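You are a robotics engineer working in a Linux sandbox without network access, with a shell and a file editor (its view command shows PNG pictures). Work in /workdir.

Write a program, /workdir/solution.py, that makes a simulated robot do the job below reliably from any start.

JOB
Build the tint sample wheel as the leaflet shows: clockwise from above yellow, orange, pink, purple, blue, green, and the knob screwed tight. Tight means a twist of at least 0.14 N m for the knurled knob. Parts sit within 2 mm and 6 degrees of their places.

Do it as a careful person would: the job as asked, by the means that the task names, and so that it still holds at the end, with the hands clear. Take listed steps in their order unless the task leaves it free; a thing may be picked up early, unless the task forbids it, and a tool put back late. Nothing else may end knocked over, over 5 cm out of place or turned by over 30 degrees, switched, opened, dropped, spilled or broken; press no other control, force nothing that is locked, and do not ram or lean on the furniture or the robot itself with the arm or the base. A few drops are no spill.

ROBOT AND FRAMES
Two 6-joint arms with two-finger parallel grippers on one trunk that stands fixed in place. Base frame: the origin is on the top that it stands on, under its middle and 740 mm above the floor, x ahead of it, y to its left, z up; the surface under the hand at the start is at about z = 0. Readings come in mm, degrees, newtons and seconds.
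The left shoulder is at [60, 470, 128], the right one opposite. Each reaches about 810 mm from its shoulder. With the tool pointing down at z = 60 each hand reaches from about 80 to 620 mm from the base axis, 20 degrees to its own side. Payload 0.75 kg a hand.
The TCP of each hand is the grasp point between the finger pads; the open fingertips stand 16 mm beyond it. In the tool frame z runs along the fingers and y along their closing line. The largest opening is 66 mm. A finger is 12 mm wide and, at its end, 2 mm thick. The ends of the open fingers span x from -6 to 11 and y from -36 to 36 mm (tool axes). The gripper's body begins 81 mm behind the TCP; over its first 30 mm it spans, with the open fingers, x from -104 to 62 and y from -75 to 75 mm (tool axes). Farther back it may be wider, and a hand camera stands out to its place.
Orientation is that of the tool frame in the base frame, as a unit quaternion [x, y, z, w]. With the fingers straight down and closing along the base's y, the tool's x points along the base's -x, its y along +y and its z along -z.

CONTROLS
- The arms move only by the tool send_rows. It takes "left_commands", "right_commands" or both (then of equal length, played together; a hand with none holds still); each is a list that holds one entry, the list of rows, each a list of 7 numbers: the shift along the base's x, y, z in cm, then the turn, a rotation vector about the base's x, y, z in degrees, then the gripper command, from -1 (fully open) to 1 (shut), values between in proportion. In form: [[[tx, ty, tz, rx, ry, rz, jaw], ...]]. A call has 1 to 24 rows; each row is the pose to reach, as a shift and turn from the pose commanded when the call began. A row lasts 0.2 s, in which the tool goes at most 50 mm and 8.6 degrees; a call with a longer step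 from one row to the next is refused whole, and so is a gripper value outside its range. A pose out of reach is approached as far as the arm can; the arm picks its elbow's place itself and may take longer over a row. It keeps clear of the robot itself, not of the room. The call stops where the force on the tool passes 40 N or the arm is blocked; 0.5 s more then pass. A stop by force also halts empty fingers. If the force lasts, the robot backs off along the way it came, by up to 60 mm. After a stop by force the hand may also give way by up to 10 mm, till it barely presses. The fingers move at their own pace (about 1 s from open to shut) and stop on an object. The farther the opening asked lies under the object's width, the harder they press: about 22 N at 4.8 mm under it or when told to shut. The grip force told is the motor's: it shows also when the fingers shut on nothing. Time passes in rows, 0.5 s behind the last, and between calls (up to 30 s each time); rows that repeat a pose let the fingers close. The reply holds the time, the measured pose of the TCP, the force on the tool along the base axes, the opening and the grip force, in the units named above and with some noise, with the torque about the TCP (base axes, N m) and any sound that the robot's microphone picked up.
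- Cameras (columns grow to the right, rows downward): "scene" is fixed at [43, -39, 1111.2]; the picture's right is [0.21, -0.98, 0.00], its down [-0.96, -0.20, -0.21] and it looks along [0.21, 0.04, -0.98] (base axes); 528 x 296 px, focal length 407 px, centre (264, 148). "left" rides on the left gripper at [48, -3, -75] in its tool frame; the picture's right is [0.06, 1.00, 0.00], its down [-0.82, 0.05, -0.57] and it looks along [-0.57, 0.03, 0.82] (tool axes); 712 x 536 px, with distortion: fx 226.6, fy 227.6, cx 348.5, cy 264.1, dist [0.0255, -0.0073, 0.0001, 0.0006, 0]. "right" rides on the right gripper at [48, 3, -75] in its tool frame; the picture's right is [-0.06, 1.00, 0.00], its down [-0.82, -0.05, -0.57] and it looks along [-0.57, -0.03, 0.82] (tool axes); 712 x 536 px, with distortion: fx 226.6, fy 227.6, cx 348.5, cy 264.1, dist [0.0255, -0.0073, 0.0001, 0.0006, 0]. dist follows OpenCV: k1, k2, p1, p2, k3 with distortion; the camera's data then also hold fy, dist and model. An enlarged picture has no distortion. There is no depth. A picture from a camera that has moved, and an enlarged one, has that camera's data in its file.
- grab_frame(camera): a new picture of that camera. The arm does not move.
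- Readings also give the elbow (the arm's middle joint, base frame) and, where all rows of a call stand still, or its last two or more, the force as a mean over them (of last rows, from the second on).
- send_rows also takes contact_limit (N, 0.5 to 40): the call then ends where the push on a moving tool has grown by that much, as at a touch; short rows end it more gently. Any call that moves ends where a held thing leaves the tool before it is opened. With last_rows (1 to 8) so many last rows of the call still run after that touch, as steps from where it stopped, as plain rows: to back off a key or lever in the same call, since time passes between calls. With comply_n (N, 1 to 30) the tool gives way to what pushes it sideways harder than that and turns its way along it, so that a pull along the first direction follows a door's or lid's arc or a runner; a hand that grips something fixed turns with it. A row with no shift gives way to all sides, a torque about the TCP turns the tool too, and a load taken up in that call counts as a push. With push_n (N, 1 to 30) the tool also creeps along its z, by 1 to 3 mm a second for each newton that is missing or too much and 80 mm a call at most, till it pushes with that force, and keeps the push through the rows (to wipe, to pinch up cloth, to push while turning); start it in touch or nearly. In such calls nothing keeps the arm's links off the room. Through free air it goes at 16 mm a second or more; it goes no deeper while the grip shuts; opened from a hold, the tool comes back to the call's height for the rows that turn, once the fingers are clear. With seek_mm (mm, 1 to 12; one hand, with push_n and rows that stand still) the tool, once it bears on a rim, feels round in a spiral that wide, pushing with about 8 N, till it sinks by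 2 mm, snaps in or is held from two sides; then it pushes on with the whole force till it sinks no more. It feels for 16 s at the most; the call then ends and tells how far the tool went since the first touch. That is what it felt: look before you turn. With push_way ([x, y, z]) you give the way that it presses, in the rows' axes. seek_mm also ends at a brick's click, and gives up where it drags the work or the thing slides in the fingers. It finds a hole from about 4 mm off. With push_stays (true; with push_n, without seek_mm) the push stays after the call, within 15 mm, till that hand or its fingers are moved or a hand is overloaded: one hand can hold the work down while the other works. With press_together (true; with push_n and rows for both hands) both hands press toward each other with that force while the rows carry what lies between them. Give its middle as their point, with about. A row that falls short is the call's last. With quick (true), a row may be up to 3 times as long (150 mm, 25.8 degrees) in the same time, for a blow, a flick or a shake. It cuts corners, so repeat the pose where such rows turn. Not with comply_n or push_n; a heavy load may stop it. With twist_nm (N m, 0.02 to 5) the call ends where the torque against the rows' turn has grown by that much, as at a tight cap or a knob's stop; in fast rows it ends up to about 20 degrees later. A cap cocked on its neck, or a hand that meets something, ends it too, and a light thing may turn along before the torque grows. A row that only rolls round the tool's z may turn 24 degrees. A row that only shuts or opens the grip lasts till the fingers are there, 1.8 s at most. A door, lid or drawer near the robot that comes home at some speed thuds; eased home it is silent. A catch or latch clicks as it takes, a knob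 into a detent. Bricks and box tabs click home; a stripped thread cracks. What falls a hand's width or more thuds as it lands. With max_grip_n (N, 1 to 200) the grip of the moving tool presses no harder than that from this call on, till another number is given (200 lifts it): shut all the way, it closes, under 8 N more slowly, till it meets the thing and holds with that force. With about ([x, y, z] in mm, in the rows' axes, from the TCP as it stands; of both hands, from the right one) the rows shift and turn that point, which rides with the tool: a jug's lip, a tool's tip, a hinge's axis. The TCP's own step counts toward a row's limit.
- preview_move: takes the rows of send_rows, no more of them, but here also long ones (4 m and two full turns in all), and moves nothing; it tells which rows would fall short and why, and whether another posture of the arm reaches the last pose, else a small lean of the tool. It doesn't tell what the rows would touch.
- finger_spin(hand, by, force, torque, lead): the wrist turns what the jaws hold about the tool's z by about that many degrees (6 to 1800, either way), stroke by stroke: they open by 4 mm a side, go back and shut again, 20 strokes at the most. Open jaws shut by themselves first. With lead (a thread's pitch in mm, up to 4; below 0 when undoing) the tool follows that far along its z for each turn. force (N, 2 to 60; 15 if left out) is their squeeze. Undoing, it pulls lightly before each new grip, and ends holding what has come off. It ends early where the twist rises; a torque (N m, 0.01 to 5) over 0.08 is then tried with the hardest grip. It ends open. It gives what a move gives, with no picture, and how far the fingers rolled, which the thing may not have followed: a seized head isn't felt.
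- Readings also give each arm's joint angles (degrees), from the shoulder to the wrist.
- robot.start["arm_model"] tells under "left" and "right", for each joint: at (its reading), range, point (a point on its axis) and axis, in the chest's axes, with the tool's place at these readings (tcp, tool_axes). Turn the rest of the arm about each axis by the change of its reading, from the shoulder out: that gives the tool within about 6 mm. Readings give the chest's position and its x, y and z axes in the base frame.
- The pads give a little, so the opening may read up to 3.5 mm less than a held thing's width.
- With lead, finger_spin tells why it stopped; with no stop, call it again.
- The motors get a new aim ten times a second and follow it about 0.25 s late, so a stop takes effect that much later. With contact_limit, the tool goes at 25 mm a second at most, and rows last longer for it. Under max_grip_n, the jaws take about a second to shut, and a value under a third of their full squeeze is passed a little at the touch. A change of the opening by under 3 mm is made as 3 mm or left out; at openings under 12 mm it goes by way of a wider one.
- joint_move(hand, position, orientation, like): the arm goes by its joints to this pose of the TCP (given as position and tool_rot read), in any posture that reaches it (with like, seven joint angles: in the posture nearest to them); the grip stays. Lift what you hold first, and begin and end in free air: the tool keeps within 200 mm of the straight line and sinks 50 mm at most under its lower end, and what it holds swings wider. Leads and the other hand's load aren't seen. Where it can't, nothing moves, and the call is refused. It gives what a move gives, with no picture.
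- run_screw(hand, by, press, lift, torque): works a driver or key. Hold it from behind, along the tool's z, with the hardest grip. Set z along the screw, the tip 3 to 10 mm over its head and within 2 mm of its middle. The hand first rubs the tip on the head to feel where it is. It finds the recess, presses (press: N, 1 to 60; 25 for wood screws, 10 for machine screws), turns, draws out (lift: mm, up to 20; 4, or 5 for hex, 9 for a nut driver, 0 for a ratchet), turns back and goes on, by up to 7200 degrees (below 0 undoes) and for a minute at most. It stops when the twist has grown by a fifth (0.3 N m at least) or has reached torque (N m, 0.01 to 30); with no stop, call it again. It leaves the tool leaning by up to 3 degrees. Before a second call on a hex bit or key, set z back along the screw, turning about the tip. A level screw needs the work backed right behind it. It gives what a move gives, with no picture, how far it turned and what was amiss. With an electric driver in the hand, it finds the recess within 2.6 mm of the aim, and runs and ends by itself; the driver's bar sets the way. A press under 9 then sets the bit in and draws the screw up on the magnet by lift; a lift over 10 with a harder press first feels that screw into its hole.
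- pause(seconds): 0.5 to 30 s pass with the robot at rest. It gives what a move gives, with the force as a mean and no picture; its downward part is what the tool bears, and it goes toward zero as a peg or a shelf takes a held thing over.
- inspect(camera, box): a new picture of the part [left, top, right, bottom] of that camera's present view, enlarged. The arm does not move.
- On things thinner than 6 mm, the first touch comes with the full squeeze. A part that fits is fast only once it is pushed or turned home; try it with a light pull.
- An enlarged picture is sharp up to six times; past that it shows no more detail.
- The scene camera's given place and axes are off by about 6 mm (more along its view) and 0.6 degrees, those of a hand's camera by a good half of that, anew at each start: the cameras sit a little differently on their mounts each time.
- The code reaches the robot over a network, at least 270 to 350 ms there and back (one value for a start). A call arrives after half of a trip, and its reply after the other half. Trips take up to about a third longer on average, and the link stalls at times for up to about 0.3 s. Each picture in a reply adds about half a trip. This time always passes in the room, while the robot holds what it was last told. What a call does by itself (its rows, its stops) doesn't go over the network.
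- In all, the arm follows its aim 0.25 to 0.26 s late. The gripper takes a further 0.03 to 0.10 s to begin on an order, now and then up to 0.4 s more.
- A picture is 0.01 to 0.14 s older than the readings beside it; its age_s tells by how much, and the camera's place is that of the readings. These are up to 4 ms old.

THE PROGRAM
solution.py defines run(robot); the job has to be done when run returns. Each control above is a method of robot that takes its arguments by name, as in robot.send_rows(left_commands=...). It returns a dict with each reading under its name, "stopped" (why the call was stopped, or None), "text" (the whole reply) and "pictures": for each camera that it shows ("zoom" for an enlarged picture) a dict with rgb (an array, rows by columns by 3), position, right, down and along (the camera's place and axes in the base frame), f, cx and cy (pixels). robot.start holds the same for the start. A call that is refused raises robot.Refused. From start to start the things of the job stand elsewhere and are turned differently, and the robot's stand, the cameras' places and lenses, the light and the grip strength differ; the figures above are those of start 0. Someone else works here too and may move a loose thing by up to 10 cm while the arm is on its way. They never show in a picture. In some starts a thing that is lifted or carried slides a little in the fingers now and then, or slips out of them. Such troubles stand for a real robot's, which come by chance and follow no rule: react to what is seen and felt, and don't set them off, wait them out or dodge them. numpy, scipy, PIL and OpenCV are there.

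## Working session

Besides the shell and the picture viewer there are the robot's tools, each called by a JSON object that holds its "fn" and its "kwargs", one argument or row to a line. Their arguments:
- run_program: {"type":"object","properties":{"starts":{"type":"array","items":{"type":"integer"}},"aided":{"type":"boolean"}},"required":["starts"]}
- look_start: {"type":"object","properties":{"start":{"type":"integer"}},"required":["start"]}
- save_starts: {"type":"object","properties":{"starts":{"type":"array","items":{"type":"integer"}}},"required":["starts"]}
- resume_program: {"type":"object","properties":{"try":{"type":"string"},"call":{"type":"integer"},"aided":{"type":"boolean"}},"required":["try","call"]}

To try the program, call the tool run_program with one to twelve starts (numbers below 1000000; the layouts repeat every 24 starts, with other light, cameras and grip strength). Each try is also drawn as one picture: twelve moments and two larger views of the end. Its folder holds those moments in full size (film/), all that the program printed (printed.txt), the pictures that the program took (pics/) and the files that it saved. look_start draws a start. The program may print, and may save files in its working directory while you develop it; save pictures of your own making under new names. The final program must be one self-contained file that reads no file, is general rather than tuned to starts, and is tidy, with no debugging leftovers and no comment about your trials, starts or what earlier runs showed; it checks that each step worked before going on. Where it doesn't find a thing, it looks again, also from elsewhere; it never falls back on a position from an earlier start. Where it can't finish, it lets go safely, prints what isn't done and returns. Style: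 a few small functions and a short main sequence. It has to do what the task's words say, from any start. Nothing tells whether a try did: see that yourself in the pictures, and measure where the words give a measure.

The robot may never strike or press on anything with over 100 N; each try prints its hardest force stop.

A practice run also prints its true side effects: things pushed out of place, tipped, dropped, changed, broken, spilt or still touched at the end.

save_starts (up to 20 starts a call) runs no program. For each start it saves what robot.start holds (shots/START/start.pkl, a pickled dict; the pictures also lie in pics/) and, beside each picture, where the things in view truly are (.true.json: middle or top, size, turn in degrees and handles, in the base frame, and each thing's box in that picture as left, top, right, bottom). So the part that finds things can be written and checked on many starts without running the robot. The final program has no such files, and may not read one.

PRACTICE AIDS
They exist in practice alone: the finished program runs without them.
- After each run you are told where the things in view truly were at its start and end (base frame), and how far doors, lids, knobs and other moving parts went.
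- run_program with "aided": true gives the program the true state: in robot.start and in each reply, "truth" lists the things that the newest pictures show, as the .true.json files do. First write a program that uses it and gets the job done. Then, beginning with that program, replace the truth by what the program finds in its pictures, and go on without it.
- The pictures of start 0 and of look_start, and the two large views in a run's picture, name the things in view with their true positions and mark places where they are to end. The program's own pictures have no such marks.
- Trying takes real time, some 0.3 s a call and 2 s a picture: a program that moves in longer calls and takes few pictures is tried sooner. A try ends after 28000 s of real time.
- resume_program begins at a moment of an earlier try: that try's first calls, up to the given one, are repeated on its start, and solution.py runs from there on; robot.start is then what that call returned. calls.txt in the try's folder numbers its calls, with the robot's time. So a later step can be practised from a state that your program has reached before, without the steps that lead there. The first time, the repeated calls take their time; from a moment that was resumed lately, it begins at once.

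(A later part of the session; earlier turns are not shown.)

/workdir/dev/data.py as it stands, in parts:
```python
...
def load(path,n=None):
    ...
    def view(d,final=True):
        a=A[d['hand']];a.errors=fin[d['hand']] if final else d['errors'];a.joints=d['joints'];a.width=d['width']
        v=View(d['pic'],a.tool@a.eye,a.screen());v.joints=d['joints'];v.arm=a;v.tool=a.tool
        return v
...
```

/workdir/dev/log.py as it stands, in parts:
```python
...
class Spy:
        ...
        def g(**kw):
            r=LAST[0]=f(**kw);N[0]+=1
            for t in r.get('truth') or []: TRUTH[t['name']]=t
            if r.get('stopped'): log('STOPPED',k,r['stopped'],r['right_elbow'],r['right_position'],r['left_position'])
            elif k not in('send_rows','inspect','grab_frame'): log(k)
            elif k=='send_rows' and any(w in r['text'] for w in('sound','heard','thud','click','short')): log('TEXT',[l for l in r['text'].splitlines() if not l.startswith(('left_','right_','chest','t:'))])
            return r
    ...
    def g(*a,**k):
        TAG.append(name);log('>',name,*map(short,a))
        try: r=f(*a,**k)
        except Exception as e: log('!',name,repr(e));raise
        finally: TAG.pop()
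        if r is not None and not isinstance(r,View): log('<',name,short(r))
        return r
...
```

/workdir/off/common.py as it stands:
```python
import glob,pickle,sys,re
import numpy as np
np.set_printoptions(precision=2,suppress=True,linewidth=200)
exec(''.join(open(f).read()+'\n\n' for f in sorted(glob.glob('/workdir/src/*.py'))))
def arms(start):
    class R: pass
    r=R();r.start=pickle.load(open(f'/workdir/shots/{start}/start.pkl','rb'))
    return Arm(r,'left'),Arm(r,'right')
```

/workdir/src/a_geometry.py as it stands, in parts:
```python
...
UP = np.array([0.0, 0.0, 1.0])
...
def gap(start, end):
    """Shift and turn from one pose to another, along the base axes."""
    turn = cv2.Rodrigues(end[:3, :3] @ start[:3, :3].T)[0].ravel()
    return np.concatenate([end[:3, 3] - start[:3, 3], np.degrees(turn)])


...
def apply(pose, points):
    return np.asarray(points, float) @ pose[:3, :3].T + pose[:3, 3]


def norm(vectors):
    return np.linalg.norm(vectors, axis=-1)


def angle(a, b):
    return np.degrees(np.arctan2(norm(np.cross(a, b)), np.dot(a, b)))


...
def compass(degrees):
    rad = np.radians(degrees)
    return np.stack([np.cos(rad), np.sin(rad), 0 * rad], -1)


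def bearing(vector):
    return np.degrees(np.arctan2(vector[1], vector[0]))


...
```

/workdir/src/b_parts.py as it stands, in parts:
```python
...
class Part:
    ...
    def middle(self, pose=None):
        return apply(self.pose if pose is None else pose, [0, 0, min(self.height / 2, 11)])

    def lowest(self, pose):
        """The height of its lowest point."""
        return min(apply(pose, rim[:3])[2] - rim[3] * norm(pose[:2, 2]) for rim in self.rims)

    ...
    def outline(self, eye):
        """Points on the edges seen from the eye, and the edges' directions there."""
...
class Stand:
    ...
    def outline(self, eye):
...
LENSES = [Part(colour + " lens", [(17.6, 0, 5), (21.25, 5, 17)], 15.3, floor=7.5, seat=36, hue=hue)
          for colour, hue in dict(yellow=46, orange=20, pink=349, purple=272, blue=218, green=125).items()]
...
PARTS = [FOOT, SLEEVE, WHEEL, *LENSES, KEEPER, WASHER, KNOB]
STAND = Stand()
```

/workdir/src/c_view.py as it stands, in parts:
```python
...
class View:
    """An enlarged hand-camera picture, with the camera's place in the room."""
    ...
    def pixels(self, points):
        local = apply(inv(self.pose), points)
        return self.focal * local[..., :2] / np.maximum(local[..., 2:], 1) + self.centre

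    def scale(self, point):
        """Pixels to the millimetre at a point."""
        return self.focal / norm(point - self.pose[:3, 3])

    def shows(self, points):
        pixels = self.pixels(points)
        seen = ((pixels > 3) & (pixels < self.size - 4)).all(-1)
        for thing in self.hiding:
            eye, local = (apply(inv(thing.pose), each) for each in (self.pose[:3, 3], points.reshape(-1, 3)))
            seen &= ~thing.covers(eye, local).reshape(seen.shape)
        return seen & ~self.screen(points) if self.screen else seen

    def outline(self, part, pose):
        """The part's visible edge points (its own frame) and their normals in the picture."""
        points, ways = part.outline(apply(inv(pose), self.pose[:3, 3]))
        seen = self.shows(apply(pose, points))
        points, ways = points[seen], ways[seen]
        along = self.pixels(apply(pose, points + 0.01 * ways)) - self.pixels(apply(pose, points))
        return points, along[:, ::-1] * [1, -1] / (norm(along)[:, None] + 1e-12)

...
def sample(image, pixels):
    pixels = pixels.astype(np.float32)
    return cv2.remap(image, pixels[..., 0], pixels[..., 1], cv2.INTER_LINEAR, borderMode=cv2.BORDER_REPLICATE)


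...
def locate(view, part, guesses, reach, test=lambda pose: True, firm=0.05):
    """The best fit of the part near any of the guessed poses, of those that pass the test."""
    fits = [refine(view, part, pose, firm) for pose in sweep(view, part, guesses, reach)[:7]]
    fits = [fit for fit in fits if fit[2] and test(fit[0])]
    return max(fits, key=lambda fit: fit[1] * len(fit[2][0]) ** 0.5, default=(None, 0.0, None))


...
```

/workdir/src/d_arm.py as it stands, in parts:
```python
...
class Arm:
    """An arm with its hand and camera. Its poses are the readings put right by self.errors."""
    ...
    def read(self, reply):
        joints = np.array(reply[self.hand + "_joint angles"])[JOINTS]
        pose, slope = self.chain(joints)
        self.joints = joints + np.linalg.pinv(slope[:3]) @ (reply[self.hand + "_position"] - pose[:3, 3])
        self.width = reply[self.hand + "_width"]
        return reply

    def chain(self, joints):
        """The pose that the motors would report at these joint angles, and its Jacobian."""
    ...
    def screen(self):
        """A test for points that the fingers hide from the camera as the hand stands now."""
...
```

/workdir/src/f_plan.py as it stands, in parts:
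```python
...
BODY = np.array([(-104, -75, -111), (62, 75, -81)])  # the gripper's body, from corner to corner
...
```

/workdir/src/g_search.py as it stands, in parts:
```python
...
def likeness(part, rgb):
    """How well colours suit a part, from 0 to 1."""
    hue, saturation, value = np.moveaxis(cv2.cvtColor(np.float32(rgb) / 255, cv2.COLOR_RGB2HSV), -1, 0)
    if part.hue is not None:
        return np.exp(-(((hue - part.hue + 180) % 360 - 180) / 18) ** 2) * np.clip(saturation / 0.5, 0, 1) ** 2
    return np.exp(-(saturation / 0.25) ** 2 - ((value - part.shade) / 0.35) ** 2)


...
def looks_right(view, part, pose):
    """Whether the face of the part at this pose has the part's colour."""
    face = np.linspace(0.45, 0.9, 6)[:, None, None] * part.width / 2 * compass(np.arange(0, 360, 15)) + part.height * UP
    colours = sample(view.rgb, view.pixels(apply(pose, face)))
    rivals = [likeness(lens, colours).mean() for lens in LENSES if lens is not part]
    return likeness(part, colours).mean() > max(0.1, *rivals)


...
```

```bash
cd /workdir; cat > off/prev2.py <<'EOF'
exec(open('/workdir/off/common.py').read())
left,arm=arms(7)
B=pickle.load(open('/tmp/B.pkl','rb'))
for name in('base','trunk'):
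    P=[p for n,p,j in B if n==name and j is not None]
    c=arm.shoulder*[1,1,0] if name=='base' else np.zeros(3)
    I=np.array([inv(p) for p in P])
    def dist(v):
        pts=c+[v[0],0,0]+np.outer(np.linspace(v[1],v[2],12),UP)
        q=np.einsum('nij,kj->nki',I[:,:3,:3],pts)+I[:,None,:3,3]
        return norm(q-np.clip(q,[-v[3],-v[4],-v[5]],[v[6],v[4],-v[7]])).min(1)-v[8]
    for x0 in([0,40,130,50,30,111,40,81,90],[0,40,100,5,5,150,5,50,140],[0,0,200,100,70,111,60,81,30]):
        r=least_squares(dist,x0,loss='soft_l1',f_scale=2)
        print(name,r.x.round(),np.percentile(dist(r.x),[0,1,5,25,50,75,95,99,100]).round())
    # the present rule
    ups=np.array([*np.outer(range(50,400,50),UP)]) if name=='trunk' else np.array([arm.shoulder])
    q=np.einsum('nij,kj->nki',I[:,:3,:3],ups)+I[:,None,:3,3]
    print(' present',np.percentile(norm(q-np.clip(q,*BODY)).min(1),[0,1,5,25,50,75,95,99,100]).round())
EOF
python3 off/prev2.py
```

```text
base [  5.  34.  34.  -1.  28. 100.  -0.  42. 153.] [-21. -19. -15.  -6.   0.   5.  14.  20.  25.]
base [  5.  33.  33.  -1.  28. 150.  -0.  42. 153.] [-22. -19. -15.  -6.   0.   5.  14.  20.  25.]
base [ 13. -11. 187. 145. 186. 111. 167. -29.  -0.] [0. 0. 0. 0. 0. 0. 0. 0. 0.]
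 present [ 10.  22.  39.  66.  82.  98. 120. 143. 153.]
trunk [-42.  29.  85.  12.   5. 119. -14.  52. 133.] [-53. -35. -24.  -8.   0.   8.  21.  28.  44.]
trunk [-42.  60.  85.  -3.   5. 119. -14.  52. 133.] [-53. -35. -24.  -8.   0.   8.  21.  28.  44.]
trunk [ 64.  -6. 200. 126.  91. 108.  79.  21.   0.] [-0. -0. -0. -0. -0. -0. -0. -0. -0.]
 present [ 0.  0.  0.  0.  7. 19. 49. 66. 76.]
```

```bash
cd /workdir; cat > off/prev3.py <<'EOF'
exec(open('/workdir/off/common.py').read())
left,arm=arms(7)
B=pickle.load(open('/tmp/B.pkl','rb'))
rng=np.random.default_rng(0)
for name in('base','trunk'):
    P=np.array([p for n,p,j in B if n==name and j is not None])
    c=arm.shoulder*[1,1,0] if name=='base' else np.zeros(3)
    for K in(1,2,3):
      for shape in('sphere','cyl'):
        def dist(v):
            s=v[3:].reshape(K,4);s=np.vstack([s,s*[1,-1,1,1]])
            q=np.einsum('nij,kj->nki',P[:,:3,:3],s[:,:3])+P[:,None,:3,3]-c-[v[0],0,0]
            if shape=='sphere': d=norm(q-v[1]*UP)
            else: d=np.hypot(np.maximum(norm(q[...,:2])-v[2],0),np.maximum(q[...,2]-v[1],0))
            return (d-s[:,3]).min(1)
        best=None
        for t in range(12):
            x0=np.r_[0,rng.uniform(30,100),rng.uniform(20,70),np.c_[rng.normal(0,25,K),rng.uniform(0,40,K),rng.uniform(-130,10,K),np.full(K,150. if shape=='sphere' else 70)].ravel()]
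            r=least_squares(dist,x0,loss='soft_l1',f_scale=2,max_nfev=100)
            if r.x[6::4].min()>15 and (best is None or r.cost<best.cost): best=r
        if best is not None: print(name,shape,K,best.x.round(),np.percentile(dist(best.x),[0,1,5,25,50,75,95,99,100]).round())
EOF
python3 off/prev3.py
```

```text
base sphere 1 [  4.  33. 194.  -1.  23. -48. 160.] [-24. -20. -16.  -6.  -0.   5.  15.  21.  27.]
base cyl 1 [  4.  12. -24.  -1.  23. -49. 191.] [-28. -21. -16.  -6.  -0.   5.  14.  21.  28.]
base sphere 2 [  5.  22. 124.  -4.  31. -75. 167.   2.  31. -19. 143.] [-22. -18. -14.  -5.  -0.   5.  11.  19.  25.]
base cyl 2 [  6.  37.  19.  -3.  31. -75. 142.   2.  31. -15. 117.] [-20. -18. -15.  -5.  -0.   5.  11.  18.  25.]
base sphere 3 [  5.  22. 124.  -3.  32. -75. 166.  20.   0.  31. 101.   2.  35. -22. 143.] [-22. -17. -13.  -5.   0.   4.  10.  16.  22.]
base cyl 3 [  5.  36.  17.  -3.  33. -34. 128.   9.  33.  -3. 108.  -2.  33. -80. 145.] [-19. -18. -14.  -5.   0.   5.  11.  18.  22.]
trunk sphere 1 [  -73.    78. -1722.   -16.    -6.   -68.   168.] [-53. -41. -27. -10.   0.   8.  23.  34.  40.]
trunk cyl 1 [       5.  -922060. -1981541.      -15.        7.      -69.  2185696.] [-46. -36. -22.  -8.   0.   6.  21.  29.  40.]
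trunk sphere 2 [  -45.    76. 55588.     2.   -24.    -8.   102.   -19.     5.   -86.   148.] [-47. -38. -24.  -6.   0.   7.  22.  33.  39.]
trunk cyl 2 [   2. -240. -785.    4.   33.   -6.  895.  -19.    0.  -97.  954.] [-44. -32. -19.  -4.  -0.   5.  14.  25.  37.]
trunk sphere 3 [ -53.   72.   50.  -70.   -0. -111.  123.   -5.   14.  -17.  122.   -5.   25.  -86.  137.] [-42. -30. -19.  -7.  -0.   6.  23.  33.  46.]
trunk cyl 3 [  -13. -1181. -3196.   -86.    -9.   -97.  3502.    -1.   -18.   -94.  3534.     2.   -35.    -7.  3496.] [-22. -19. -13.  -4.   0.   4.  10.  16.  18.]
```

```bash
cd /workdir; cat > off/prev4.py <<'EOF'
exec(open('/workdir/off/common.py').read())
left,arm=arms(7)
def d1(a,j):
    p=a.chain(np.array(j,float))[0]
    return p[:3,3].round(), (norm(apply(p,[[-1,23,-48],[-1,-23,-48]])-a.shoulder*[1,1,0]-[4,0,33]).min()-160).round(), (norm(apply(p,[0,0,-48])-a.shoulder*[1,1,0]-[0,0,33])).round()
for j in [[26,-26,147,18,70,45],[24,-27,148,19,69,51],[33,-18,145,12,70,27],[34,-10,146,12,64,23],[24,-31,151,22,63,-110],[14,-21,151,-2,60,-20],[6,-18,153,3,53,4]]: print(j,d1(arm,j))
B=pickle.load(open('/tmp/B.pkl','rb'))
import matplotlib; matplotlib.use('Agg'); import matplotlib.pyplot as plt
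f,ax=plt.subplots(1,3,figsize=(15,5))
b=[(p,j) for n,p,j in B if n=='base' and j is not None]
q=np.array([apply(p,[0,0,-48])-arm.shoulder*[1,1,0] for p,j in b])
roll=np.array([abs(np.sin(np.radians(bearing(inv(p)[:3,:3]@((arm.shoulder-p[:3,3])*[1,1,0]))))) for p,j in b])
ax[0].scatter(norm(q[:,:2]),q[:,2],c=roll,s=8);ax[0].axis('equal')
J=np.array([j for p,j in b]);ax[1].scatter(J[:,1],J[:,2],c=J[:,4],s=8)
b=[(p,j) for n,p,j in B if n=='trunk' and j is not None]
q=np.array([apply(p,[0,0,-60]) for p,j in b]);ax[2].scatter(norm(q[:,:2]),q[:,2],c=[p[2,2] for p,j in b],s=8);ax[2].axis('equal')
plt.savefig('/tmp/m.png')
EOF
python3 off/prev4.py
```

```text
[26, -26, 147, 18, 70, 45] (array([ 166., -354.,   81.]), np.float64(4.0), np.float64(185.0))
[24, -27, 148, 19, 69, 51] (array([ 167., -356.,   80.]), np.float64(1.0), np.float64(183.0))
[33, -18, 145, 12, 70, 27] (array([ 163., -357.,   63.]), np.float64(5.0), np.float64(180.0))
[34, -10, 146, 12, 64, 23] (array([ 163., -355.,   33.]), np.float64(-2.0), np.float64(173.0))
[24, -31, 151, 22, 63, -110] (array([ 172., -347.,   78.]), np.float64(3.0), np.float64(185.0))
[14, -21, 151, -2, 60, -20] (array([ 201., -441.,   40.]), np.float64(-8.0), np.float64(161.0))
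[6, -18, 153, 3, 53, 4] (array([ 207., -446.,   22.]), np.float64(-5.0), np.float64(159.0))Traceback (most recent call last):
  File "/workdir/off/prev4.py", line 8, in <module>
    import matplotlib; matplotlib.use('Agg'); import matplotlib.pyplot as plt
    ^^^^^^^^^^^^^^^^^
ModuleNotFoundError: No module named 'matplotlib'
```

```bash
cd /workdir; cat > off/prev5.py <<'EOF'
exec(open('/workdir/off/common.py').read())
left,arm=arms(7)
B=pickle.load(open('/tmp/B.pkl','rb'))
rng=np.random.default_rng(0)
P=np.array([p for n,p,j in B if n=='trunk' and j is not None])
for K in(2,3,4):
    def dist(v):
        s=v[3:].reshape(K,4);s=np.vstack([s,s*[1,-1,1,1]])
        q=np.einsum('nij,kj->nki',P[:,:3,:3],s[:,:3])+P[:,None,:3,3]-[v[0],0,0]
        d=np.hypot(norm(q[...,:2]),np.maximum(q[...,2]-v[1],0))
        return (d-s[:,3]).min(1)
    R=[]
    for t in range(25):
        x0=np.r_[0,rng.uniform(30,300),0,np.c_[rng.normal(0,40,K),rng.uniform(0,40,K),rng.uniform(-130,10,K),np.full(K,70)].ravel()]
        R.append(least_squares(dist,x0,loss='soft_l1',f_scale=2,max_nfev=100,bounds=(-250,400)))
    best=min(R,key=lambda r:r.cost)
    print(K,best.x.round(),np.percentile(dist(best.x),[0,1,5,25,50,75,95,99,100]).round())
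EOF
python3 off/prev5.py
```

```text
2 [ 64. 219. 397.  14. -34. -72.  26. -48. -35. -66.  30.] [-22. -21. -17.  -7.  -0.   6.  18.  33.  46.]
3 [ 61. 221.  22. -50. -37. -75.  28.  34.  30. -82.  20.   2.  28.   7.  19.] [-23. -18. -12.  -5.  -0.   6.  16.  34.  38.]
4 [  69.  225.  220.   36.   27.  -63.   25.  -50.   47.  -96.   34.   -9.   19.    4.   15. -250.  292. -226.  -97.] [-29. -24. -17.  -6.   0.   4.  15.  21.  39.]
```

```bash
cd /workdir; cat >> off/prev5.py <<'EOF'
I=np.array([inv(p) for p in P])
for x in (40,50,60,70):
  for top in (200,250,400):
    ups=np.array([[x,0,z] for z in range(0,top+1,25)])
    q=np.einsum('nij,kj->nki',I[:,:3,:3],ups)+I[:,None,:3,3]
    print(x,top,np.percentile(norm(q-np.clip(q,[-104,-75,-111],[62,75,-60])).min(1),[0,1,5,25,50,75,95,99,100]).round(),np.percentile(norm(q-np.clip(q,[-60,-45,-111],[45,45,0])).min(1),[0,1,5,25,50,75,95,99,100]).round())
EOF
sed -i 's/^for K in(2,3,4)/for K in()/' off/prev5.py; python3 off/prev5.py; python3 -c "
import cv2
im=cv2.imread('/workdir/shots/7/pics/'+[f for f in __import__('os').listdir('/workdir/shots/7/pics') if 'scene' in f and f.endswith('png')][0]);cv2.imwrite('/tmp/m.png',cv2.resize(im,None,fx=2.5,fy=2.5,interpolation=cv2.INTER_CUBIC))"
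```

```text
40 200 [ 0.  0.  0.  0.  0.  0. 12. 22. 34.] [ 0.  0.  0.  0.  0.  6. 24. 39. 55.]
40 250 [ 0.  0.  0.  0.  0.  0. 10. 22. 34.] [ 0.  0.  0.  0.  0.  6. 23. 39. 55.]
40 400 [ 0.  0.  0.  0.  0.  0. 10. 22. 34.] [ 0.  0.  0.  0.  0.  6. 23. 39. 55.]
50 200 [ 0.  0.  0.  0.  0.  0.  9. 19. 31.] [ 0.  0.  0.  0.  0.  1. 18. 34. 47.]
50 250 [ 0.  0.  0.  0.  0.  0.  5. 15. 31.] [ 0.  0.  0.  0.  0.  1. 18. 34. 47.]
50 400 [ 0.  0.  0.  0.  0.  0.  5. 15. 31.] [ 0.  0.  0.  0.  0.  1. 18. 34. 47.]
60 200 [ 0.  0.  0.  0.  0.  0.  6. 20. 29.] [ 0.  0.  0.  0.  0.  0. 15. 27. 40.]
60 250 [ 0.  0.  0.  0.  0.  0.  0. 10. 28.] [ 0.  0.  0.  0.  0.  0. 15. 27. 40.]
60 400 [ 0.  0.  0.  0.  0.  0.  0. 10. 28.] [ 0.  0.  0.  0.  0.  0. 15. 27. 40.]
70 200 [ 0.  0.  0.  0.  0.  0.  5. 20. 31.] [ 0.  0.  0.  0.  0.  0. 15. 28. 39.]
70 250 [ 0.  0.  0.  0.  0.  0.  0. 13. 26.] [ 0.  0.  0.  0.  0.  0. 15. 28. 39.]
70 400 [ 0.  0.  0.  0.  0.  0.  0. 13. 26.] [ 0.  0.  0.  0.  0.  0. 15. 28. 39.]
```

View /tmp/m.png

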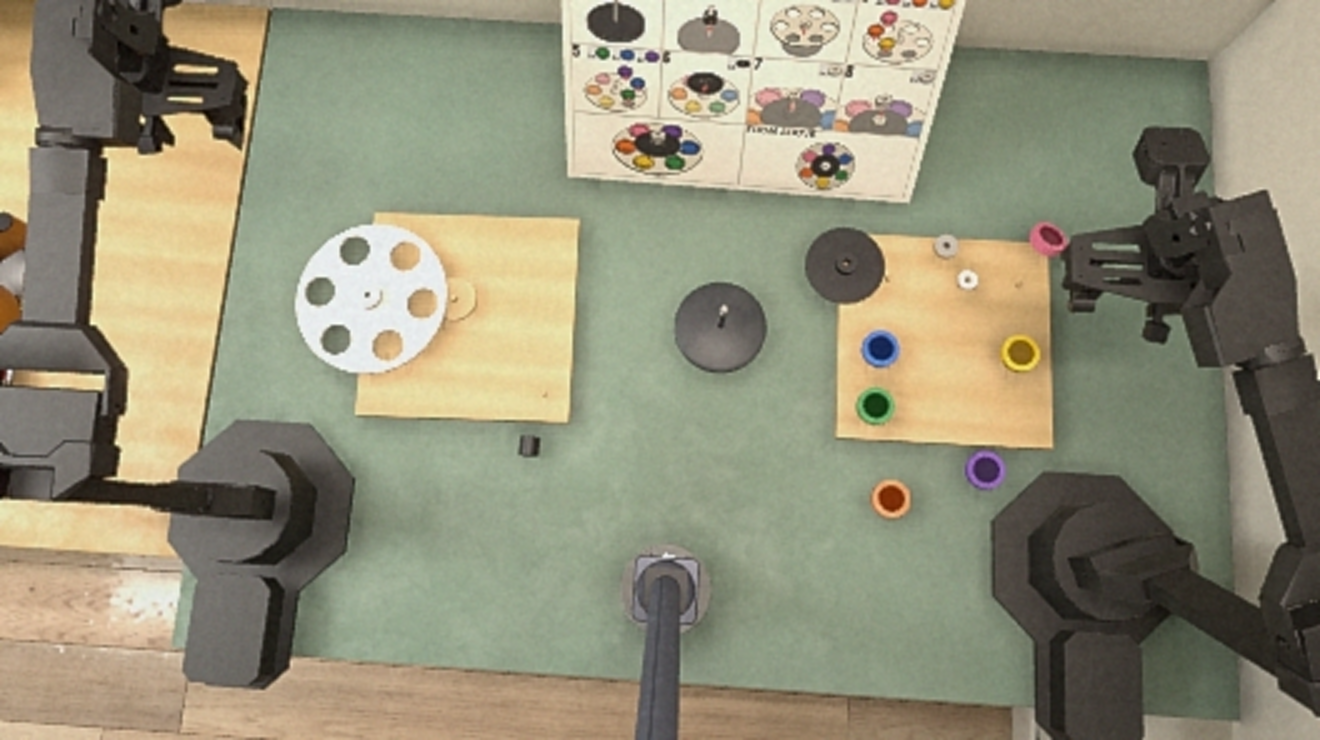

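```bash
cd /workdir; python3 - <<'EOF'
def sub(f,a,b):
    s=open(f).read(); assert s.count(a)==1,(f,a,s.count(a)); open(f,'w').write(s.replace(a,b))
sub('src/c_view.py','''        seen = self.shows(apply(pose, points))
        points, ways = points[seen], ways[seen]
''','''        cells = np.rint(self.pixels(apply(pose, points)) / self.scale(pose[:3, 3]) / 1.5) @ [1, 10000]
        seen = np.unique(cells, return_index=True)[1]  # a rim seen edge-on counts no more than any other line
        seen = np.sort(seen[self.shows(apply(pose, points[seen]))])
        points, ways = points[seen], ways[seen]
''')
sub('src/g_search.py','''    """Whether the face of the part at this pose has the part's colour."""
    face = np.linspace(0.45, 0.9, 6)[:, None, None] * part.width / 2 * compass(np.arange(0, 360, 15)) + part.height * UP
    colours = sample(view.rgb, view.pixels(apply(pose, face)))
    rivals = [likeness(lens, colours).mean() for lens in LENSES if lens is not part]
    return likeness(part, colours).mean() > max(0.1, *rivals)
''','''    """Whether the part at this pose would have its own colour rather than that of a lens."""
    ring = np.linspace(0.45, 0.9, 6)[:, None, None] * part.width / 2 * compass(np.arange(0, 360, 15))
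    colours = sample(view.rgb, view.pixels(apply(pose, ring + np.mean(part.tiers[-1][1:]) * UP)))
    rivals = [likeness(lens, colours).mean() for lens in LENSES if lens is not part]
    DBG.append((likeness(part, colours).mean(), max(rivals)))
    return likeness(part, colours).mean() > max(0.1, *rivals)
''')
EOF
cat > off/replay.py <<'EOF'
exec(open('/workdir/off/common.py').read())
DBG=[]
by={p.name:p for p in PARTS};by['STAND']=STAND
_,ARM=arms(0)
def load(d):
    STAND.pose=d['stand'][0];STAND.places={by[n]:v for n,v in d['stand'][1].items()}
    hid=[]
    for n,p in d['hiding']: by[n].pose=p;hid.append(by[n])
    class A: pass
    a=A();a.tool=d['tool'];a.eye=inv(d['tool'])@d['cam'];a.width=d['width']
    rgb=cv2.imdecode(d['jpg'],1)
    return View(dict(rgb=rgb,f=d['f'],cx=d['c'][0]+.5,cy=d['c'][1]+.5),d['cam'],Arm.screen(a),hid)
def records(pat,tags):
    for f in sorted(glob.glob(f'/workdir/runs/{pat}/d.pkl')):
        for d in pickle.load(open(f,'rb')):
            if d['tag'] in tags: yield f.split('/')[-2],d
EOF
cat > off/r1.py <<'EOF'
exec(open('/workdir/off/replay.py').read())
out=[]
for run,d in records(sys.argv[1],('find',)):
    v=load(d);part=by[d['part']]
    pose,sup,e=locate(v,part,d['guesses'],d['reach'],lambda p:-5<part.lowest(p)<95)
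    if pose is None: print(run,d['n'],part.name,'none');continue
    looks_right(v,part,pose)
    old=d['out'];dd=norm(part.middle(old)-part.middle(pose)) if old is not None else -1
    print(run,d['n'],part.name,f'sup {sup:.2f} n {len(e[0])} like {DBG[-1][0]:.2f} rival {DBG[-1][1]:.2f} moved {dd:.1f}',pose[:3,3].round(),pose[:3,2],flush=True)
EOF
(python3 off/r1.py '023_*' > /tmp/a.txt & python3 off/r1.py '025_*' > /tmp/b.txt; wait); cat /tmp/a.txt /tmp/b.txt | grep -v ' lens sup' | sort -k3,4 -k6,6 | cut -c1-150 | awk '{print}' | head -130
```

```text
025_start11 345 keeper disc sup 0.18 n 49 like 0.03 rival 0.07 moved -1.0 [277. -90.  68.] [0.03 0.46 0.89]
025_start8 428 keeper disc sup 0.19 n 46 like 0.15 rival 0.13 moved 0.2 [365. -85.  61.] [-0.3   0.1   0.95]
023_start1 352 keeper disc sup 0.21 n 56 like 0.13 rival 0.06 moved 5.6 [ 320. -103.   69.] [-0.26  0.47  0.84]
025_start10 366 keeper disc sup 0.21 n 45 like 0.03 rival 0.14 moved -1.0 [366. -85.  64.] [-0.4   0.02  0.92]
025_start8 430 keeper disc sup 0.26 n 61 like 0.12 rival 0.10 moved 1.8 [347. -52.  57.] [ 0.   -0.12  0.99]
023_start1 354 keeper disc sup 0.27 n 66 like 0.21 rival 0.07 moved 0.4 [303. -52.  60.] [-0.07 -0.06  1.  ]
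023_start4 348 keeper disc sup 0.27 n 65 like 0.15 rival 0.10 moved 0.7 [301. -52.  57.] [-0.05 -0.09  0.99]
025_start10 368 keeper disc sup 0.27 n 66 like 0.07 rival 0.12 moved -1.0 [350. -52.  58.] [-0.04 -0.1   0.99]
025_start3 339 keeper disc sup 0.28 n 56 like 0.11 rival 0.08 moved 4.5 [311. -61.  55.] [ 0.   -0.15  0.99]
025_start11 347 keeper disc sup 0.29 n 67 like 0.13 rival 0.08 moved 2.8 [289. -41.  55.] [ 0.02 -0.1   0.99]
023_start1 364 keeper disc sup 0.67 n 174 like 0.74 rival 0.09 moved 0.1 [ 373. -193.   11.] [0.   0.24 0.97]
023_start2 389 keeper disc sup 0.72 n 190 like 0.47 rival 0.20 moved 0.0 [ 392. -255.   13.] [-0. -0.  1.]
025_start10 378 keeper disc sup 0.77 n 205 like 0.51 rival 0.13 moved 0.0 [ 427. -256.   12.] [-0.  0.  1.]
025_start9 342 keeper disc sup 0.77 n 196 like 0.62 rival 0.09 moved 0.0 [ 420. -247.   11.] [ 0. -0.  1.]
025_start8 440 keeper disc sup 0.78 n 201 like 0.59 rival 0.11 moved 0.0 [ 424. -257.   12.] [-0. -0.  1.]
023_start4 350 keeper disc sup 0.79 n 209 like 0.62 rival 0.08 moved 0.0 [ 381. -260.   11.] [0. 0. 1.]
025_start3 341 keeper disc sup 0.80 n 206 like 0.65 rival 0.09 moved 0.0 [ 399. -220.   12.] [0. 0. 1.]
023_start6 571 keeper disc sup 0.81 n 210 like 0.66 rival 0.08 moved 0.0 [ 424. -263.   11.] [-0.    0.01  1.  ]
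023_start0 350 keeper disc sup 0.82 n 212 like 0.80 rival 0.07 moved 0.0 [ 431. -254.   12.] [ 0. -0.  1.]
023_start5 471 keeper disc sup 0.83 n 220 like 0.71 rival 0.08 moved 0.0 [ 434. -262.   10.] [ 0. -0.  1.]
025_start11 357 keeper disc sup 0.83 n 218 like 0.62 rival 0.12 moved 0.0 [ 369. -244.   12.] [ 0. -0.  1.]
023_start4 416 knurled knob sup 0.00 n 0 like 0.67 rival 0.00 moved 32.9 [154. 181.  14.] [0.41 0.91 0.  ]
023_start0 422 knurled knob sup 0.14 n 13 like 0.65 rival 0.09 moved 2.4 [244. 152.  22.] [-0.98 -0.19 -0.11]
023_start0 427 knurled knob sup 0.15 n 14 like 0.06 rival 0.58 moved -1.0 [ 437. -251.   16.] [-0.69 -0.45  0.56]
025_start10 440 knurled knob sup 0.17 n 16 like 0.02 rival 0.60 moved -1.0 [ 443. -253.   11.] [-0.99 -0.1  -0.07]
025_start3 473 knurled knob sup 0.26 n 24 like 0.05 rival 0.43 moved 37.5 [154. 112.  43.] [-0.95  0.25 -0.2 ]
025_start3 488 knurled knob sup 0.29 n 28 like 0.39 rival 0.05 moved 6.5 [302.  41.  46.] [ 0.23  0.96 -0.16]
025_start3 407 knurled knob sup 0.40 n 26 like 0.75 rival 0.00 moved 7.1 [140. 122.  15.] [ 0.96 -0.24 -0.17]
023_start0 438 knurled knob sup 0.45 n 39 like 0.00 rival 0.97 moved 42.2 [313.  -3.  56.] [0.01 0.02 1.  ]
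025_start3 546 knurled knob sup 0.47 n 28 like 0.04 rival 0.47 moved 16.4 [293.  39.  25.] [0.23 0.93 0.27]
025_start3 508 knurled knob sup 0.49 n 29 like 0.04 rival 0.47 moved -1.0 [285.  35.  47.] [0.23 0.93 0.27]
023_start4 427 knurled knob sup 0.50 n 45 like 0.01 rival 0.98 moved -1.0 [241. -68.  55.] [-0.  0.  1.]
025_start3 510 knurled knob sup 0.51 n 45 like 0.01 rival 0.98 moved -1.0 [243. -59.  55.] [-0. -0.  1.]
025_start3 527 knurled knob sup 0.51 n 46 like 0.00 rival 0.96 moved 46.1 [343.  12.  55.] [-0. -0.  1.]
023_start2 459 knurled knob sup 0.52 n 47 like 0.00 rival 0.98 moved -1.0 [263. -20.  55.] [-0. -0.  1.]
023_start2 469 knurled knob sup 0.52 n 46 like 0.00 rival 0.98 moved -1.0 [262. -20.  55.] [-0.  0.  1.]
025_start3 484 knurled knob sup 0.52 n 33 like 0.37 rival 0.00 moved 48.3 [323.  25.  76.] [0.22 0.98 0.01]
025_start3 548 knurled knob sup 0.52 n 47 like 0.01 rival 0.97 moved -1.0 [240. -55.  55.] [-0.  0.  1.]
023_start2 457 knurled knob sup 0.53 n 48 like 0.00 rival 0.97 moved -1.0 [322.  22.  61.] [-0.36 -0.76  0.54]
025_start3 499 knurled knob sup 0.53 n 39 like 0.30 rival 0.01 moved 2.0 [316.  60.  95.] [-0.23 -0.96  0.19]
025_start3 418 knurled knob sup 0.55 n 48 like 0.01 rival 0.96 moved -1.0 [248. -49.  60.] [-0.37 -0.69  0.62]
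025_start3 537 knurled knob sup 0.59 n 27 like 0.08 rival 0.01 moved 66.6 [309.  32.  26.] [ 0.23  0.96 -0.17]
025_start3 551 knurled knob sup 0.90 n 53 like 0.49 rival 0.12 moved 0.2 [ 376. -467.   14.] [-0.07 -1.    0.  ]
025_start3 434 knurled knob sup 0.92 n 55 like 0.52 rival 0.12 moved 0.7 [ 376. -467.   14.] [-0.07 -1.    0.  ]
025_start11 427 knurled knob sup 0.93 n 84 like 0.49 rival 0.13 moved 0.0 [ 422. -429.   12.] [ 0.01 -0.01  1.  ]
025_start3 446 knurled knob sup 0.93 n 55 like 0.52 rival 0.12 moved 0.7 [ 376. -467.   14.] [-0.07 -1.   -0.  ]
023_start2 472 knurled knob sup 0.94 n 84 like 0.50 rival 0.11 moved 0.1 [ 407. -447.   14.] [0. 0. 1.]
023_start5 548 knurled knob sup 0.95 n 86 like 0.55 rival 0.10 moved 0.1 [ 404. -399.   10.] [ 0.02 -0.    1.  ]
025_start3 421 knurled knob sup 0.95 n 56 like 0.52 rival 0.13 moved 0.7 [ 376. -467.   14.] [-0.07 -1.    0.  ]
025_start3 458 knurled knob sup 0.95 n 57 like 0.53 rival 0.12 moved 2.6 [ 376. -467.   13.] [-0.07 -1.   -0.  ]
025_start8 518 knurled knob sup 0.96 n 86 like 0.53 rival 0.15 moved 0.1 [ 470. -426.   12.] [ 0.01 -0.    1.  ]
025_start9 420 knurled knob sup 0.96 n 86 like 0.59 rival 0.10 moved 0.1 [ 487. -407.   10.] [ 0.02 -0.01  1.  ]
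023_start1 430 knurled knob sup 0.97 n 88 like 0.65 rival 0.11 moved 0.0 [ 431. -427.   11.] [ 0.01 -0.01  1.  ]
023_start6 632 knurled knob sup 0.97 n 88 like 0.69 rival 0.10 moved 0.0 [ 466. -367.   11.] [0.01 0.01 1.  ]
025_start3 513 knurled knob sup 0.97 n 57 like 0.50 rival 0.12 moved 0.5 [ 376. -467.   14.] [-0.07 -1.    0.  ]
023_start0 442 knurled knob sup 0.98 n 84 like 0.69 rival 0.06 moved 0.0 [ 461. -390.   11.] [ 0.02 -0.01  1.  ]
023_start4 430 knurled knob sup 0.98 n 88 like 0.29 rival 0.07 moved 0.0 [ 311. -388.   10.] [0.01 0.01 1.  ]
025_start10 444 knurled knob sup 0.98 n 88 like 0.40 rival 0.16 moved 0.0 [ 366. -394.   12.] [0. 0. 1.]
025_start7 242 lens wheel sup 0.92 n 605 like 0.98 rival 0.00 moved 0.0 [320. 370.  13.] [-0.01  0.07  1.  ]
023_start2 125 lens wheel sup 0.94 n 666 like 0.80 rival 0.03 moved 0.0 [361. 217.  19.] [0. 0. 1.]
023_start4 92 lens wheel sup 0.94 n 614 like 0.69 rival 0.08 moved 0.0 [332. 349.  13.] [-0.    0.08  1.  ]
023_start5 132 lens wheel sup 0.94 n 647 like 0.66 rival 0.04 moved 0.0 [400. 234.  19.] [-0. -0.  1.]
025_start10 114 lens wheel sup 0.94 n 706 like 0.41 rival 0.11 moved 0.0 [407. 170.  13.] [ 0.   -0.05  1.  ]
025_start9 97 lens wheel sup 0.94 n 687 like 0.46 rival 0.04 moved 0.0 [419. 329.  14.] [-0.    0.05  1.  ]
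023_start0 113 lens wheel sup 0.96 n 649 like 0.81 rival 0.03 moved 0.0 [394. 276.  18.] [-0.01 -0.    1.  ]
025_start11 93 lens wheel sup 0.96 n 654 like 0.89 rival 0.01 moved 0.0 [328. 263.  17.] [-0.  0.  1.]
025_start8 120 lens wheel sup 0.96 n 582 like 0.50 rival 0.09 moved 0.0 [373. 283.  17.] [-0.01 -0.    1.  ]
023_start1 102 lens wheel sup 0.97 n 662 like 0.76 rival 0.04 moved 0.0 [360. 324.  13.] [0.01 0.08 1.  ]
023_start6 292 lens wheel sup 0.97 n 677 like 0.67 rival 0.03 moved 0.0 [381. 326.  11.] [-0.    0.08  1.  ]
025_start3 96 lens wheel sup 0.97 n 628 like 0.63 rival 0.02 moved 0.0 [317. 190.  17.] [-0. -0.  1.]
025_start8 100 lens wheel sup 0.97 n 635 like 0.45 rival 0.09 moved 0.0 [375. 282.  18.] [-0.01 -0.    1.  ]
023_start5 504 nylon washer sup 0.86 n 70 like 0.75 rival 0.05 moved 0.1 [ 433. -354.   16.] [ 0.   -0.01  1.  ]
023_start6 601 nylon washer sup 0.88 n 71 like 0.66 rival 0.06 moved 0.1 [ 422. -357.   18.] [0.01 0.04 1.  ]
023_start4 384 nylon washer sup 0.89 n 70 like 0.58 rival 0.10 moved 0.0 [ 381. -354.   17.] [-0.   -0.01  1.  ]
025_start10 408 nylon washer sup 0.89 n 71 like 0.71 rival 0.08 moved 0.0 [ 427. -349.   20.] [-0.    0.05  1.  ]
023_start1 399 nylon washer sup 0.90 n 73 like 0.32 rival 0.08 moved 0.0 [ 380. -347.   19.] [-0.   -0.01  1.  ]
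025_start8 486 nylon washer sup 0.90 n 72 like 0.56 rival 0.11 moved 0.2 [ 424. -350.   19.] [-0.   -0.01  1.  ]
025_start9 376 nylon washer sup 0.90 n 73 like 0.55 rival 0.05 moved 0.1 [ 427. -340.   17.] [-0.   -0.01  1.  ]
025_start11 388 nylon washer sup 0.91 n 71 like 0.62 rival 0.09 moved 0.0 [ 371. -337.   18.] [ 0.   -0.01  1.  ]
025_start3 373 nylon washer sup 0.93 n 77 like 0.66 rival 0.08 moved 0.1 [ 374. -360.   18.] [-0.   -0.01  1.  ]
025_start8 475 nylon washer sup 0.93 n 75 like 0.50 rival 0.10 moved 0.1 [ 425. -350.   19.] [-0.   -0.01  1.  ]
023_start2 427 nylon washer sup 0.98 n 79 like 0.46 rival 0.13 moved 0.0 [ 392. -350.   20.] [-0.   -0.01  1.  ]
023_start0 383 nylon washer sup 1.00 n 77 like 0.66 rival 0.03 moved 0.1 [ 431. -348.   18.] [ 0.   -0.02  1.  ]
023_start6 150 spacer sleeve sup 0.16 n 15 like 0.66 rival 0.02 moved 23.3 [233. 103.  15.] [0.72 0.12 0.68]
025_start7 123 spacer sleeve sup 0.21 n 16 like 0.09 rival 0.05 moved 60.7 [133. 169.  61.] [0.83 0.07 0.55]
025_start7 104 spacer sleeve sup 0.36 n 21 like 0.22 rival 0.03 moved 0.4 [122.   8.  10.] [ 0.99 -0.1  -0.05]
023_start6 154 spacer sleeve sup 0.38 n 28 like 0.71 rival 0.01 moved 37.9 [325. 378.  42.] [-0.29  0.22  0.93]
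025_start7 137 spacer sleeve sup 0.42 n 38 like 0.66 rival 0.04 moved 1.0 [318. 428.   7.] [0.46 0.4  0.79]
025_start7 107 spacer sleeve sup 0.43 n 27 like 0.25 rival 0.06 moved 28.5 [162. 181.  11.] [1.   0.02 0.04]
025_start7 119 spacer sleeve sup 0.47 n 27 like 0.00 rival 0.47 moved -1.0 [203. 149.  29.] [-0.98 -0.02 -0.22]
023_start6 146 spacer sleeve sup 0.51 n 30 like 0.01 rival 0.45 moved -1.0 [266. 112.  47.] [-0.97 -0.01 -0.26]
023_start2 60 spacer sleeve sup 0.87 n 82 like 0.54 rival 0.13 moved 0.0 [173. 181.  12.] [ 0.98 -0.22 -0.01]
025_start7 62 spacer sleeve sup 0.87 n 77 like 0.80 rival 0.01 moved 0.1 [144. 168.  10.] [ 1.   -0.03 -0.02]
025_start10 62 spacer sleeve sup 0.89 n 82 like 0.39 rival 0.25 moved 0.0 [241. 263.  33.] [-0.01 -0.01 -1.  ]
023_start5 63 spacer sleeve sup 0.90 n 83 like 0.87 rival 0.02 moved 0.0 [212. 178.  11.] [ 1.   -0.   -0.01]
023_start2 95 spacer sleeve sup 0.91 n 84 like 0.27 rival 0.24 moved 1.5 [164.   4.  -1.] [ 0.   -0.02  1.  ]
023_start6 196 spacer sleeve sup 0.91 n 80 like 0.76 rival 0.03 moved 0.0 [194.  22.  11.] [ 0.26 -0.97  0.  ]
023_start6 258 spacer sleeve sup 0.91 n 84 like 0.59 rival 0.09 moved 0.0 [195. -57.  21.] [ 0.    0.01 -1.  ]
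025_start8 62 spacer sleeve sup 0.91 n 83 like 0.46 rival 0.21 moved 0.0 [243. 263.  11.] [0.01 0.01 1.  ]
023_start4 60 spacer sleeve sup 0.92 n 83 like 0.53 rival 0.12 moved 0.0 [136. 170.  -1.] [-0. -0.  1.]
025_start7 206 spacer sleeve sup 0.93 n 84 like 0.70 rival 0.05 moved 0.0 [200.  81.  22.] [ 0.   -0.01 -1.  ]
025_start3 61 spacer sleeve sup 0.94 n 85 like 0.80 rival 0.04 moved 0.0 [129. 101.   0.] [-0.    0.01  1.  ]
023_start6 226 spacer sleeve sup 0.95 n 88 like 0.75 rival 0.03 moved 0.0 [193. -56.  10.] [-0.87  0.49 -0.01]
023_start6 126 spacer sleeve sup 0.96 n 88 like 0.86 rival 0.02 moved 0.0 [215.  96.  10.] [ 1.    0.05 -0.01]
025_start7 142 spacer sleeve sup 0.96 n 54 like 0.84 rival 0.02 moved 0.2 [101.   9.  11.] [ 1.   -0.08  0.01]
023_start0 80 spacer sleeve sup 0.97 n 86 like 0.53 rival 0.12 moved 0.1 [216. 134.  -1.] [0.01 0.   1.  ]
023_start1 62 spacer sleeve sup 0.97 n 88 like 0.52 rival 0.11 moved 0.0 [160. 206.  22.] [-0. -0. -1.]
023_start5 97 spacer sleeve sup 0.97 n 89 like 0.78 rival 0.05 moved 0.0 [208.   1.   0.] [-0.    0.01  1.  ]
023_start6 166 spacer sleeve sup 0.97 n 61 like 0.83 rival 0.02 moved 0.4 [130.  94.  11.] [1.   0.01 0.  ]
025_start11 60 spacer sleeve sup 0.97 n 83 like 0.62 rival 0.11 moved 0.0 [179. 205.   7.] [-0.55  0.    0.84]
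025_start9 62 spacer sleeve sup 0.97 n 87 like 0.64 rival 0.10 moved 0.1 [253. 156.  10.] [0. 0. 1.]
025_start10 75 spacer sleeve sup 1.00 n 89 like 0.43 rival 0.18 moved 0.0 [241. 263.  12.] [-0.    0.01  1.  ]
025_start7 174 spacer sleeve sup 1.00 n 83 like 0.83 rival 0.03 moved 0.1 [181.  58.  11.] [-0.71  0.7  -0.  ]
```

```bash
cd /workdir; python3 - <<'EOF'
def sub(f,a,b):
    s=open(f).read(); assert s.count(a)==1,(f,a,s.count(a)); open(f,'w').write(s.replace(a,b))
sub('src/g_search.py','''    if part.hue is not None:
        return np.exp(-(((hue - part.hue + 180) % 360 - 180) / 18) ** 2) * np.clip(saturation / 0.5, 0, 1) ** 2
    return np.exp(-(saturation / 0.25) ** 2 - ((value - part.shade) / 0.35) ** 2)
''','''    vivid = saturation * (value + 0.25)
    if part.hue is not None:
        return np.exp(-(((hue - part.hue + 180) % 360 - 180) / 18) ** 2) * np.clip(vivid / 0.45, 0, 1) ** 2
    return np.exp(-(vivid / 0.27) ** 2 - ((value - part.shade) / 0.35) ** 2)
''')
EOF
cp /tmp/a.txt /tmp/a0.txt; cp /tmp/b.txt /tmp/b0.txt
(python3 off/r1.py '023_*' > /tmp/a.txt & python3 off/r1.py '025_*' > /tmp/b.txt; wait); cat /tmp/a.txt /tmp/b.txt | awk '$6>0.58{k=$3; n[k]++; if(!(k in s)||$6<s[k])s[k]=$6; if(!(k in l)||$10<l[k])l[k]=$10; if($12>r[k])r[k]=$12; q=$10/($12+0.001); if(!(k in m)||q<m[k])m[k]=q} END{for(k in n) print k,n[k],"minsup",s[k],"minlike",l[k],"maxrival",r[k],"minratio",m[k]}'; cat /tmp/a.txt /tmp/b.txt | grep ' lens sup' | awk '$6<0.8 || $10<1.5*$12' | cut -c1-140
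```

```text
orange 15 minsup 0.85 minlike 0.87 maxrival 0.28 minratio 3.09609
spacer 22 minsup 0.87 minlike 0.68 maxrival 0.07 minratio 10.2817
purple 18 minsup 0.80 minlike 0.40 maxrival  minratio 400
yellow 13 minsup 0.78 minlike 0.81 maxrival 0.25 minratio 3.50598
pink 12 minsup 0.77 minlike 0.71 maxrival 0.10 minratio 8.51485
knurled 17 minsup 0.59 minlike 0.16 maxrival 0.19 minratio 2.30366
nylon 12 minsup 0.86 minlike 0.35 maxrival 0.18 minratio 2.37569
lens 13 minsup 0.92 minlike 0.41 maxrival 0.14 minratio 2.9078
keeper 11 minsup 0.67 minlike 0.76 maxrival 0.06 minratio 12.623
green 14 minsup 0.87 minlike 0.38 maxrival  minratio 380
blue 11 minsup 0.81 minlike 0.59 maxrival  minratio 590
023_start2 201 orange lens sup 0.41 n 41 like 0.23 rival 0.67 moved -1.0 [ 217. -233.   23.] [-0.99  0.    0.16]
023_start2 204 orange lens sup 0.46 n 51 like 0.00 rival 0.01 moved 17.0 [ 204. -265.   22.] [-0.99  0.    0.16]
025_start11 130 yellow lens sup 0.78 n 130 like 0.98 rival 0.17 moved 0.1 [ 431. -339.    8.] [0.56 0.01 0.83]
025_start7 294 yellow lens sup 0.06 n 8 like 0.79 rival 0.40 moved 22.8 [ 327. -414.   18.] [-0.76  0.06  0.65]
025_start7 298 yellow lens sup 0.07 n 11 like 0.57 rival 0.62 moved -1.0 [ 302. -430.   15.] [-0.22  0.74  0.63]
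025_start7 379 pink lens sup 0.77 n 124 like 0.86 rival 0.10 moved 0.2 [ 435. -431.    7.] [ 0.37 -0.28  0.89]
```

```bash
cd /workdir; cat > off/r2.py <<'EOF'
exec(open('/workdir/off/replay.py').read())
for run,d in records(sys.argv[1],('pick',)):
    v=load(d);part=by[d['part']];g=d['guesses'][0];s=f"{run} {d['n']} {part.name.split()[0]}"
    for f in(0.05,1,3):
        pose,sup,e=locate(v,part,d['guesses'],d['reach'],firm=[0.05]*3+[f,f,0.05])
        s+=' | none 0 0' if pose is None else f' | {sup:.2f} {angle(pose[:3,2],g[:3,2]):.1f} {norm(part.middle(pose)-part.middle(g)):.1f}'
    print(s,flush=True)
EOF
(python3 off/r2.py '023_*' > /tmp/a.txt & python3 off/r2.py '025_*' > /tmp/b.txt; wait); cat /tmp/a.txt /tmp/b.txt | awk '$5<0.8||$9<0.8||$13<0.8||$6>4||$7>3'; cat /tmp/a.txt /tmp/b.txt | wc -l
```

```text
023_start1 368 keeper | 0.79 0.7 0.4 | 0.77 0.6 0.4 | 0.80 0.5 0.4
023_start2 195 orange | 0.00 1.6 8.3 | 0.01 0.0 8.6 | 0.00 0.0 8.5
023_start5 509 nylon | 0.73 10.6 7.8 | 0.70 0.9 4.2 | 0.74 0.3 2.1
023_start6 131 spacer | 0.86 56.5 27.1 | 0.07 0.5 17.4 | 0.07 0.0 4.5
023_start6 440 purple | 0.86 4.3 1.5 | 0.91 2.3 1.1 | 0.98 0.1 1.1
025_start10 382 keeper | 0.79 0.1 0.5 | 0.78 0.1 0.5 | 0.78 0.1 0.5
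025_start3 427 knurled | 0.98 1.4 3.1 | 0.98 1.4 3.1 | 0.98 1.2 3.3
025_start3 464 knurled | 0.93 2.9 4.5 | 0.93 2.9 4.6 | 0.97 2.5 4.9
025_start3 502 knurled | 0.34 5.9 9.9 | 0.34 5.8 11.0 | 0.22 0.2 45.2
025_start3 540 knurled | 0.36 5.7 12.4 | 0.38 5.6 11.7 | 0.22 0.3 34.7
025_start7 112 spacer | 0.33 7.5 7.9 | 0.34 3.6 65.3 | 0.21 0.1 30.8
025_start7 286 yellow | 0.00 0.1 6.2 | 0.00 0.0 6.2 | 0.00 0.0 6.2
025_start7 383 pink | 0.80 0.2 0.3 | 0.79 0.2 0.4 | 0.80 0.2 0.3
025_start8 480 nylon | 0.63 35.8 1.0 | 0.96 0.2 0.4 | 0.96 0.1 0.4
025_start9 231 purple | 0.84 8.1 1.1 | 0.98 1.4 0.7 | 0.98 0.2 0.8
160
```

```bash
cd /workdir; cat > off/r3.py <<'EOF'
exec(open('/workdir/off/replay.py').read())
ims=[]
for pat,n in(('023_start5',509),('025_start3',427),('025_start3',464)):
  for run,d in records(pat,('pick',)):
    if d['n']!=n: continue
    v=load(d);part=by[d['part']];g=d['guesses'][0]
    pose,sup,e=locate(v,part,d['guesses'],d['reach'],firm=[0.05]*3+[3,3,0.05])
    print(gap(g,pose),inv(v.pose)[:3,:3]@gap(g,pose)[:3])
    im=v.rgb.copy()
    for P,c in((g,(0,0,255)),(pose,(255,0,0))):
        for u in v.pixels(apply(P,v.outline(part,P)[0])): cv2.circle(im,tuple(int(x) for x in u.round()),1,c,-1)
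    ims.append(im[...,::-1])
cv2.imwrite('/tmp/m.png',np.hstack([cv2.resize(i,(640,482)) for i in ims]))
EOF
python3 off/r3.py
```

```text
[ 0.11  1.06 -1.86 -0.28  0.12  0.  ] [ 0.11 -0.2   2.13]
[ 1.13  0.32 -2.89  1.07 -0.07  0.58] [-1.02 -1.26  2.67]
[ 1.8   0.34 -4.19  2.25 -0.16  1.05] [-1.68 -1.8   3.85]
```

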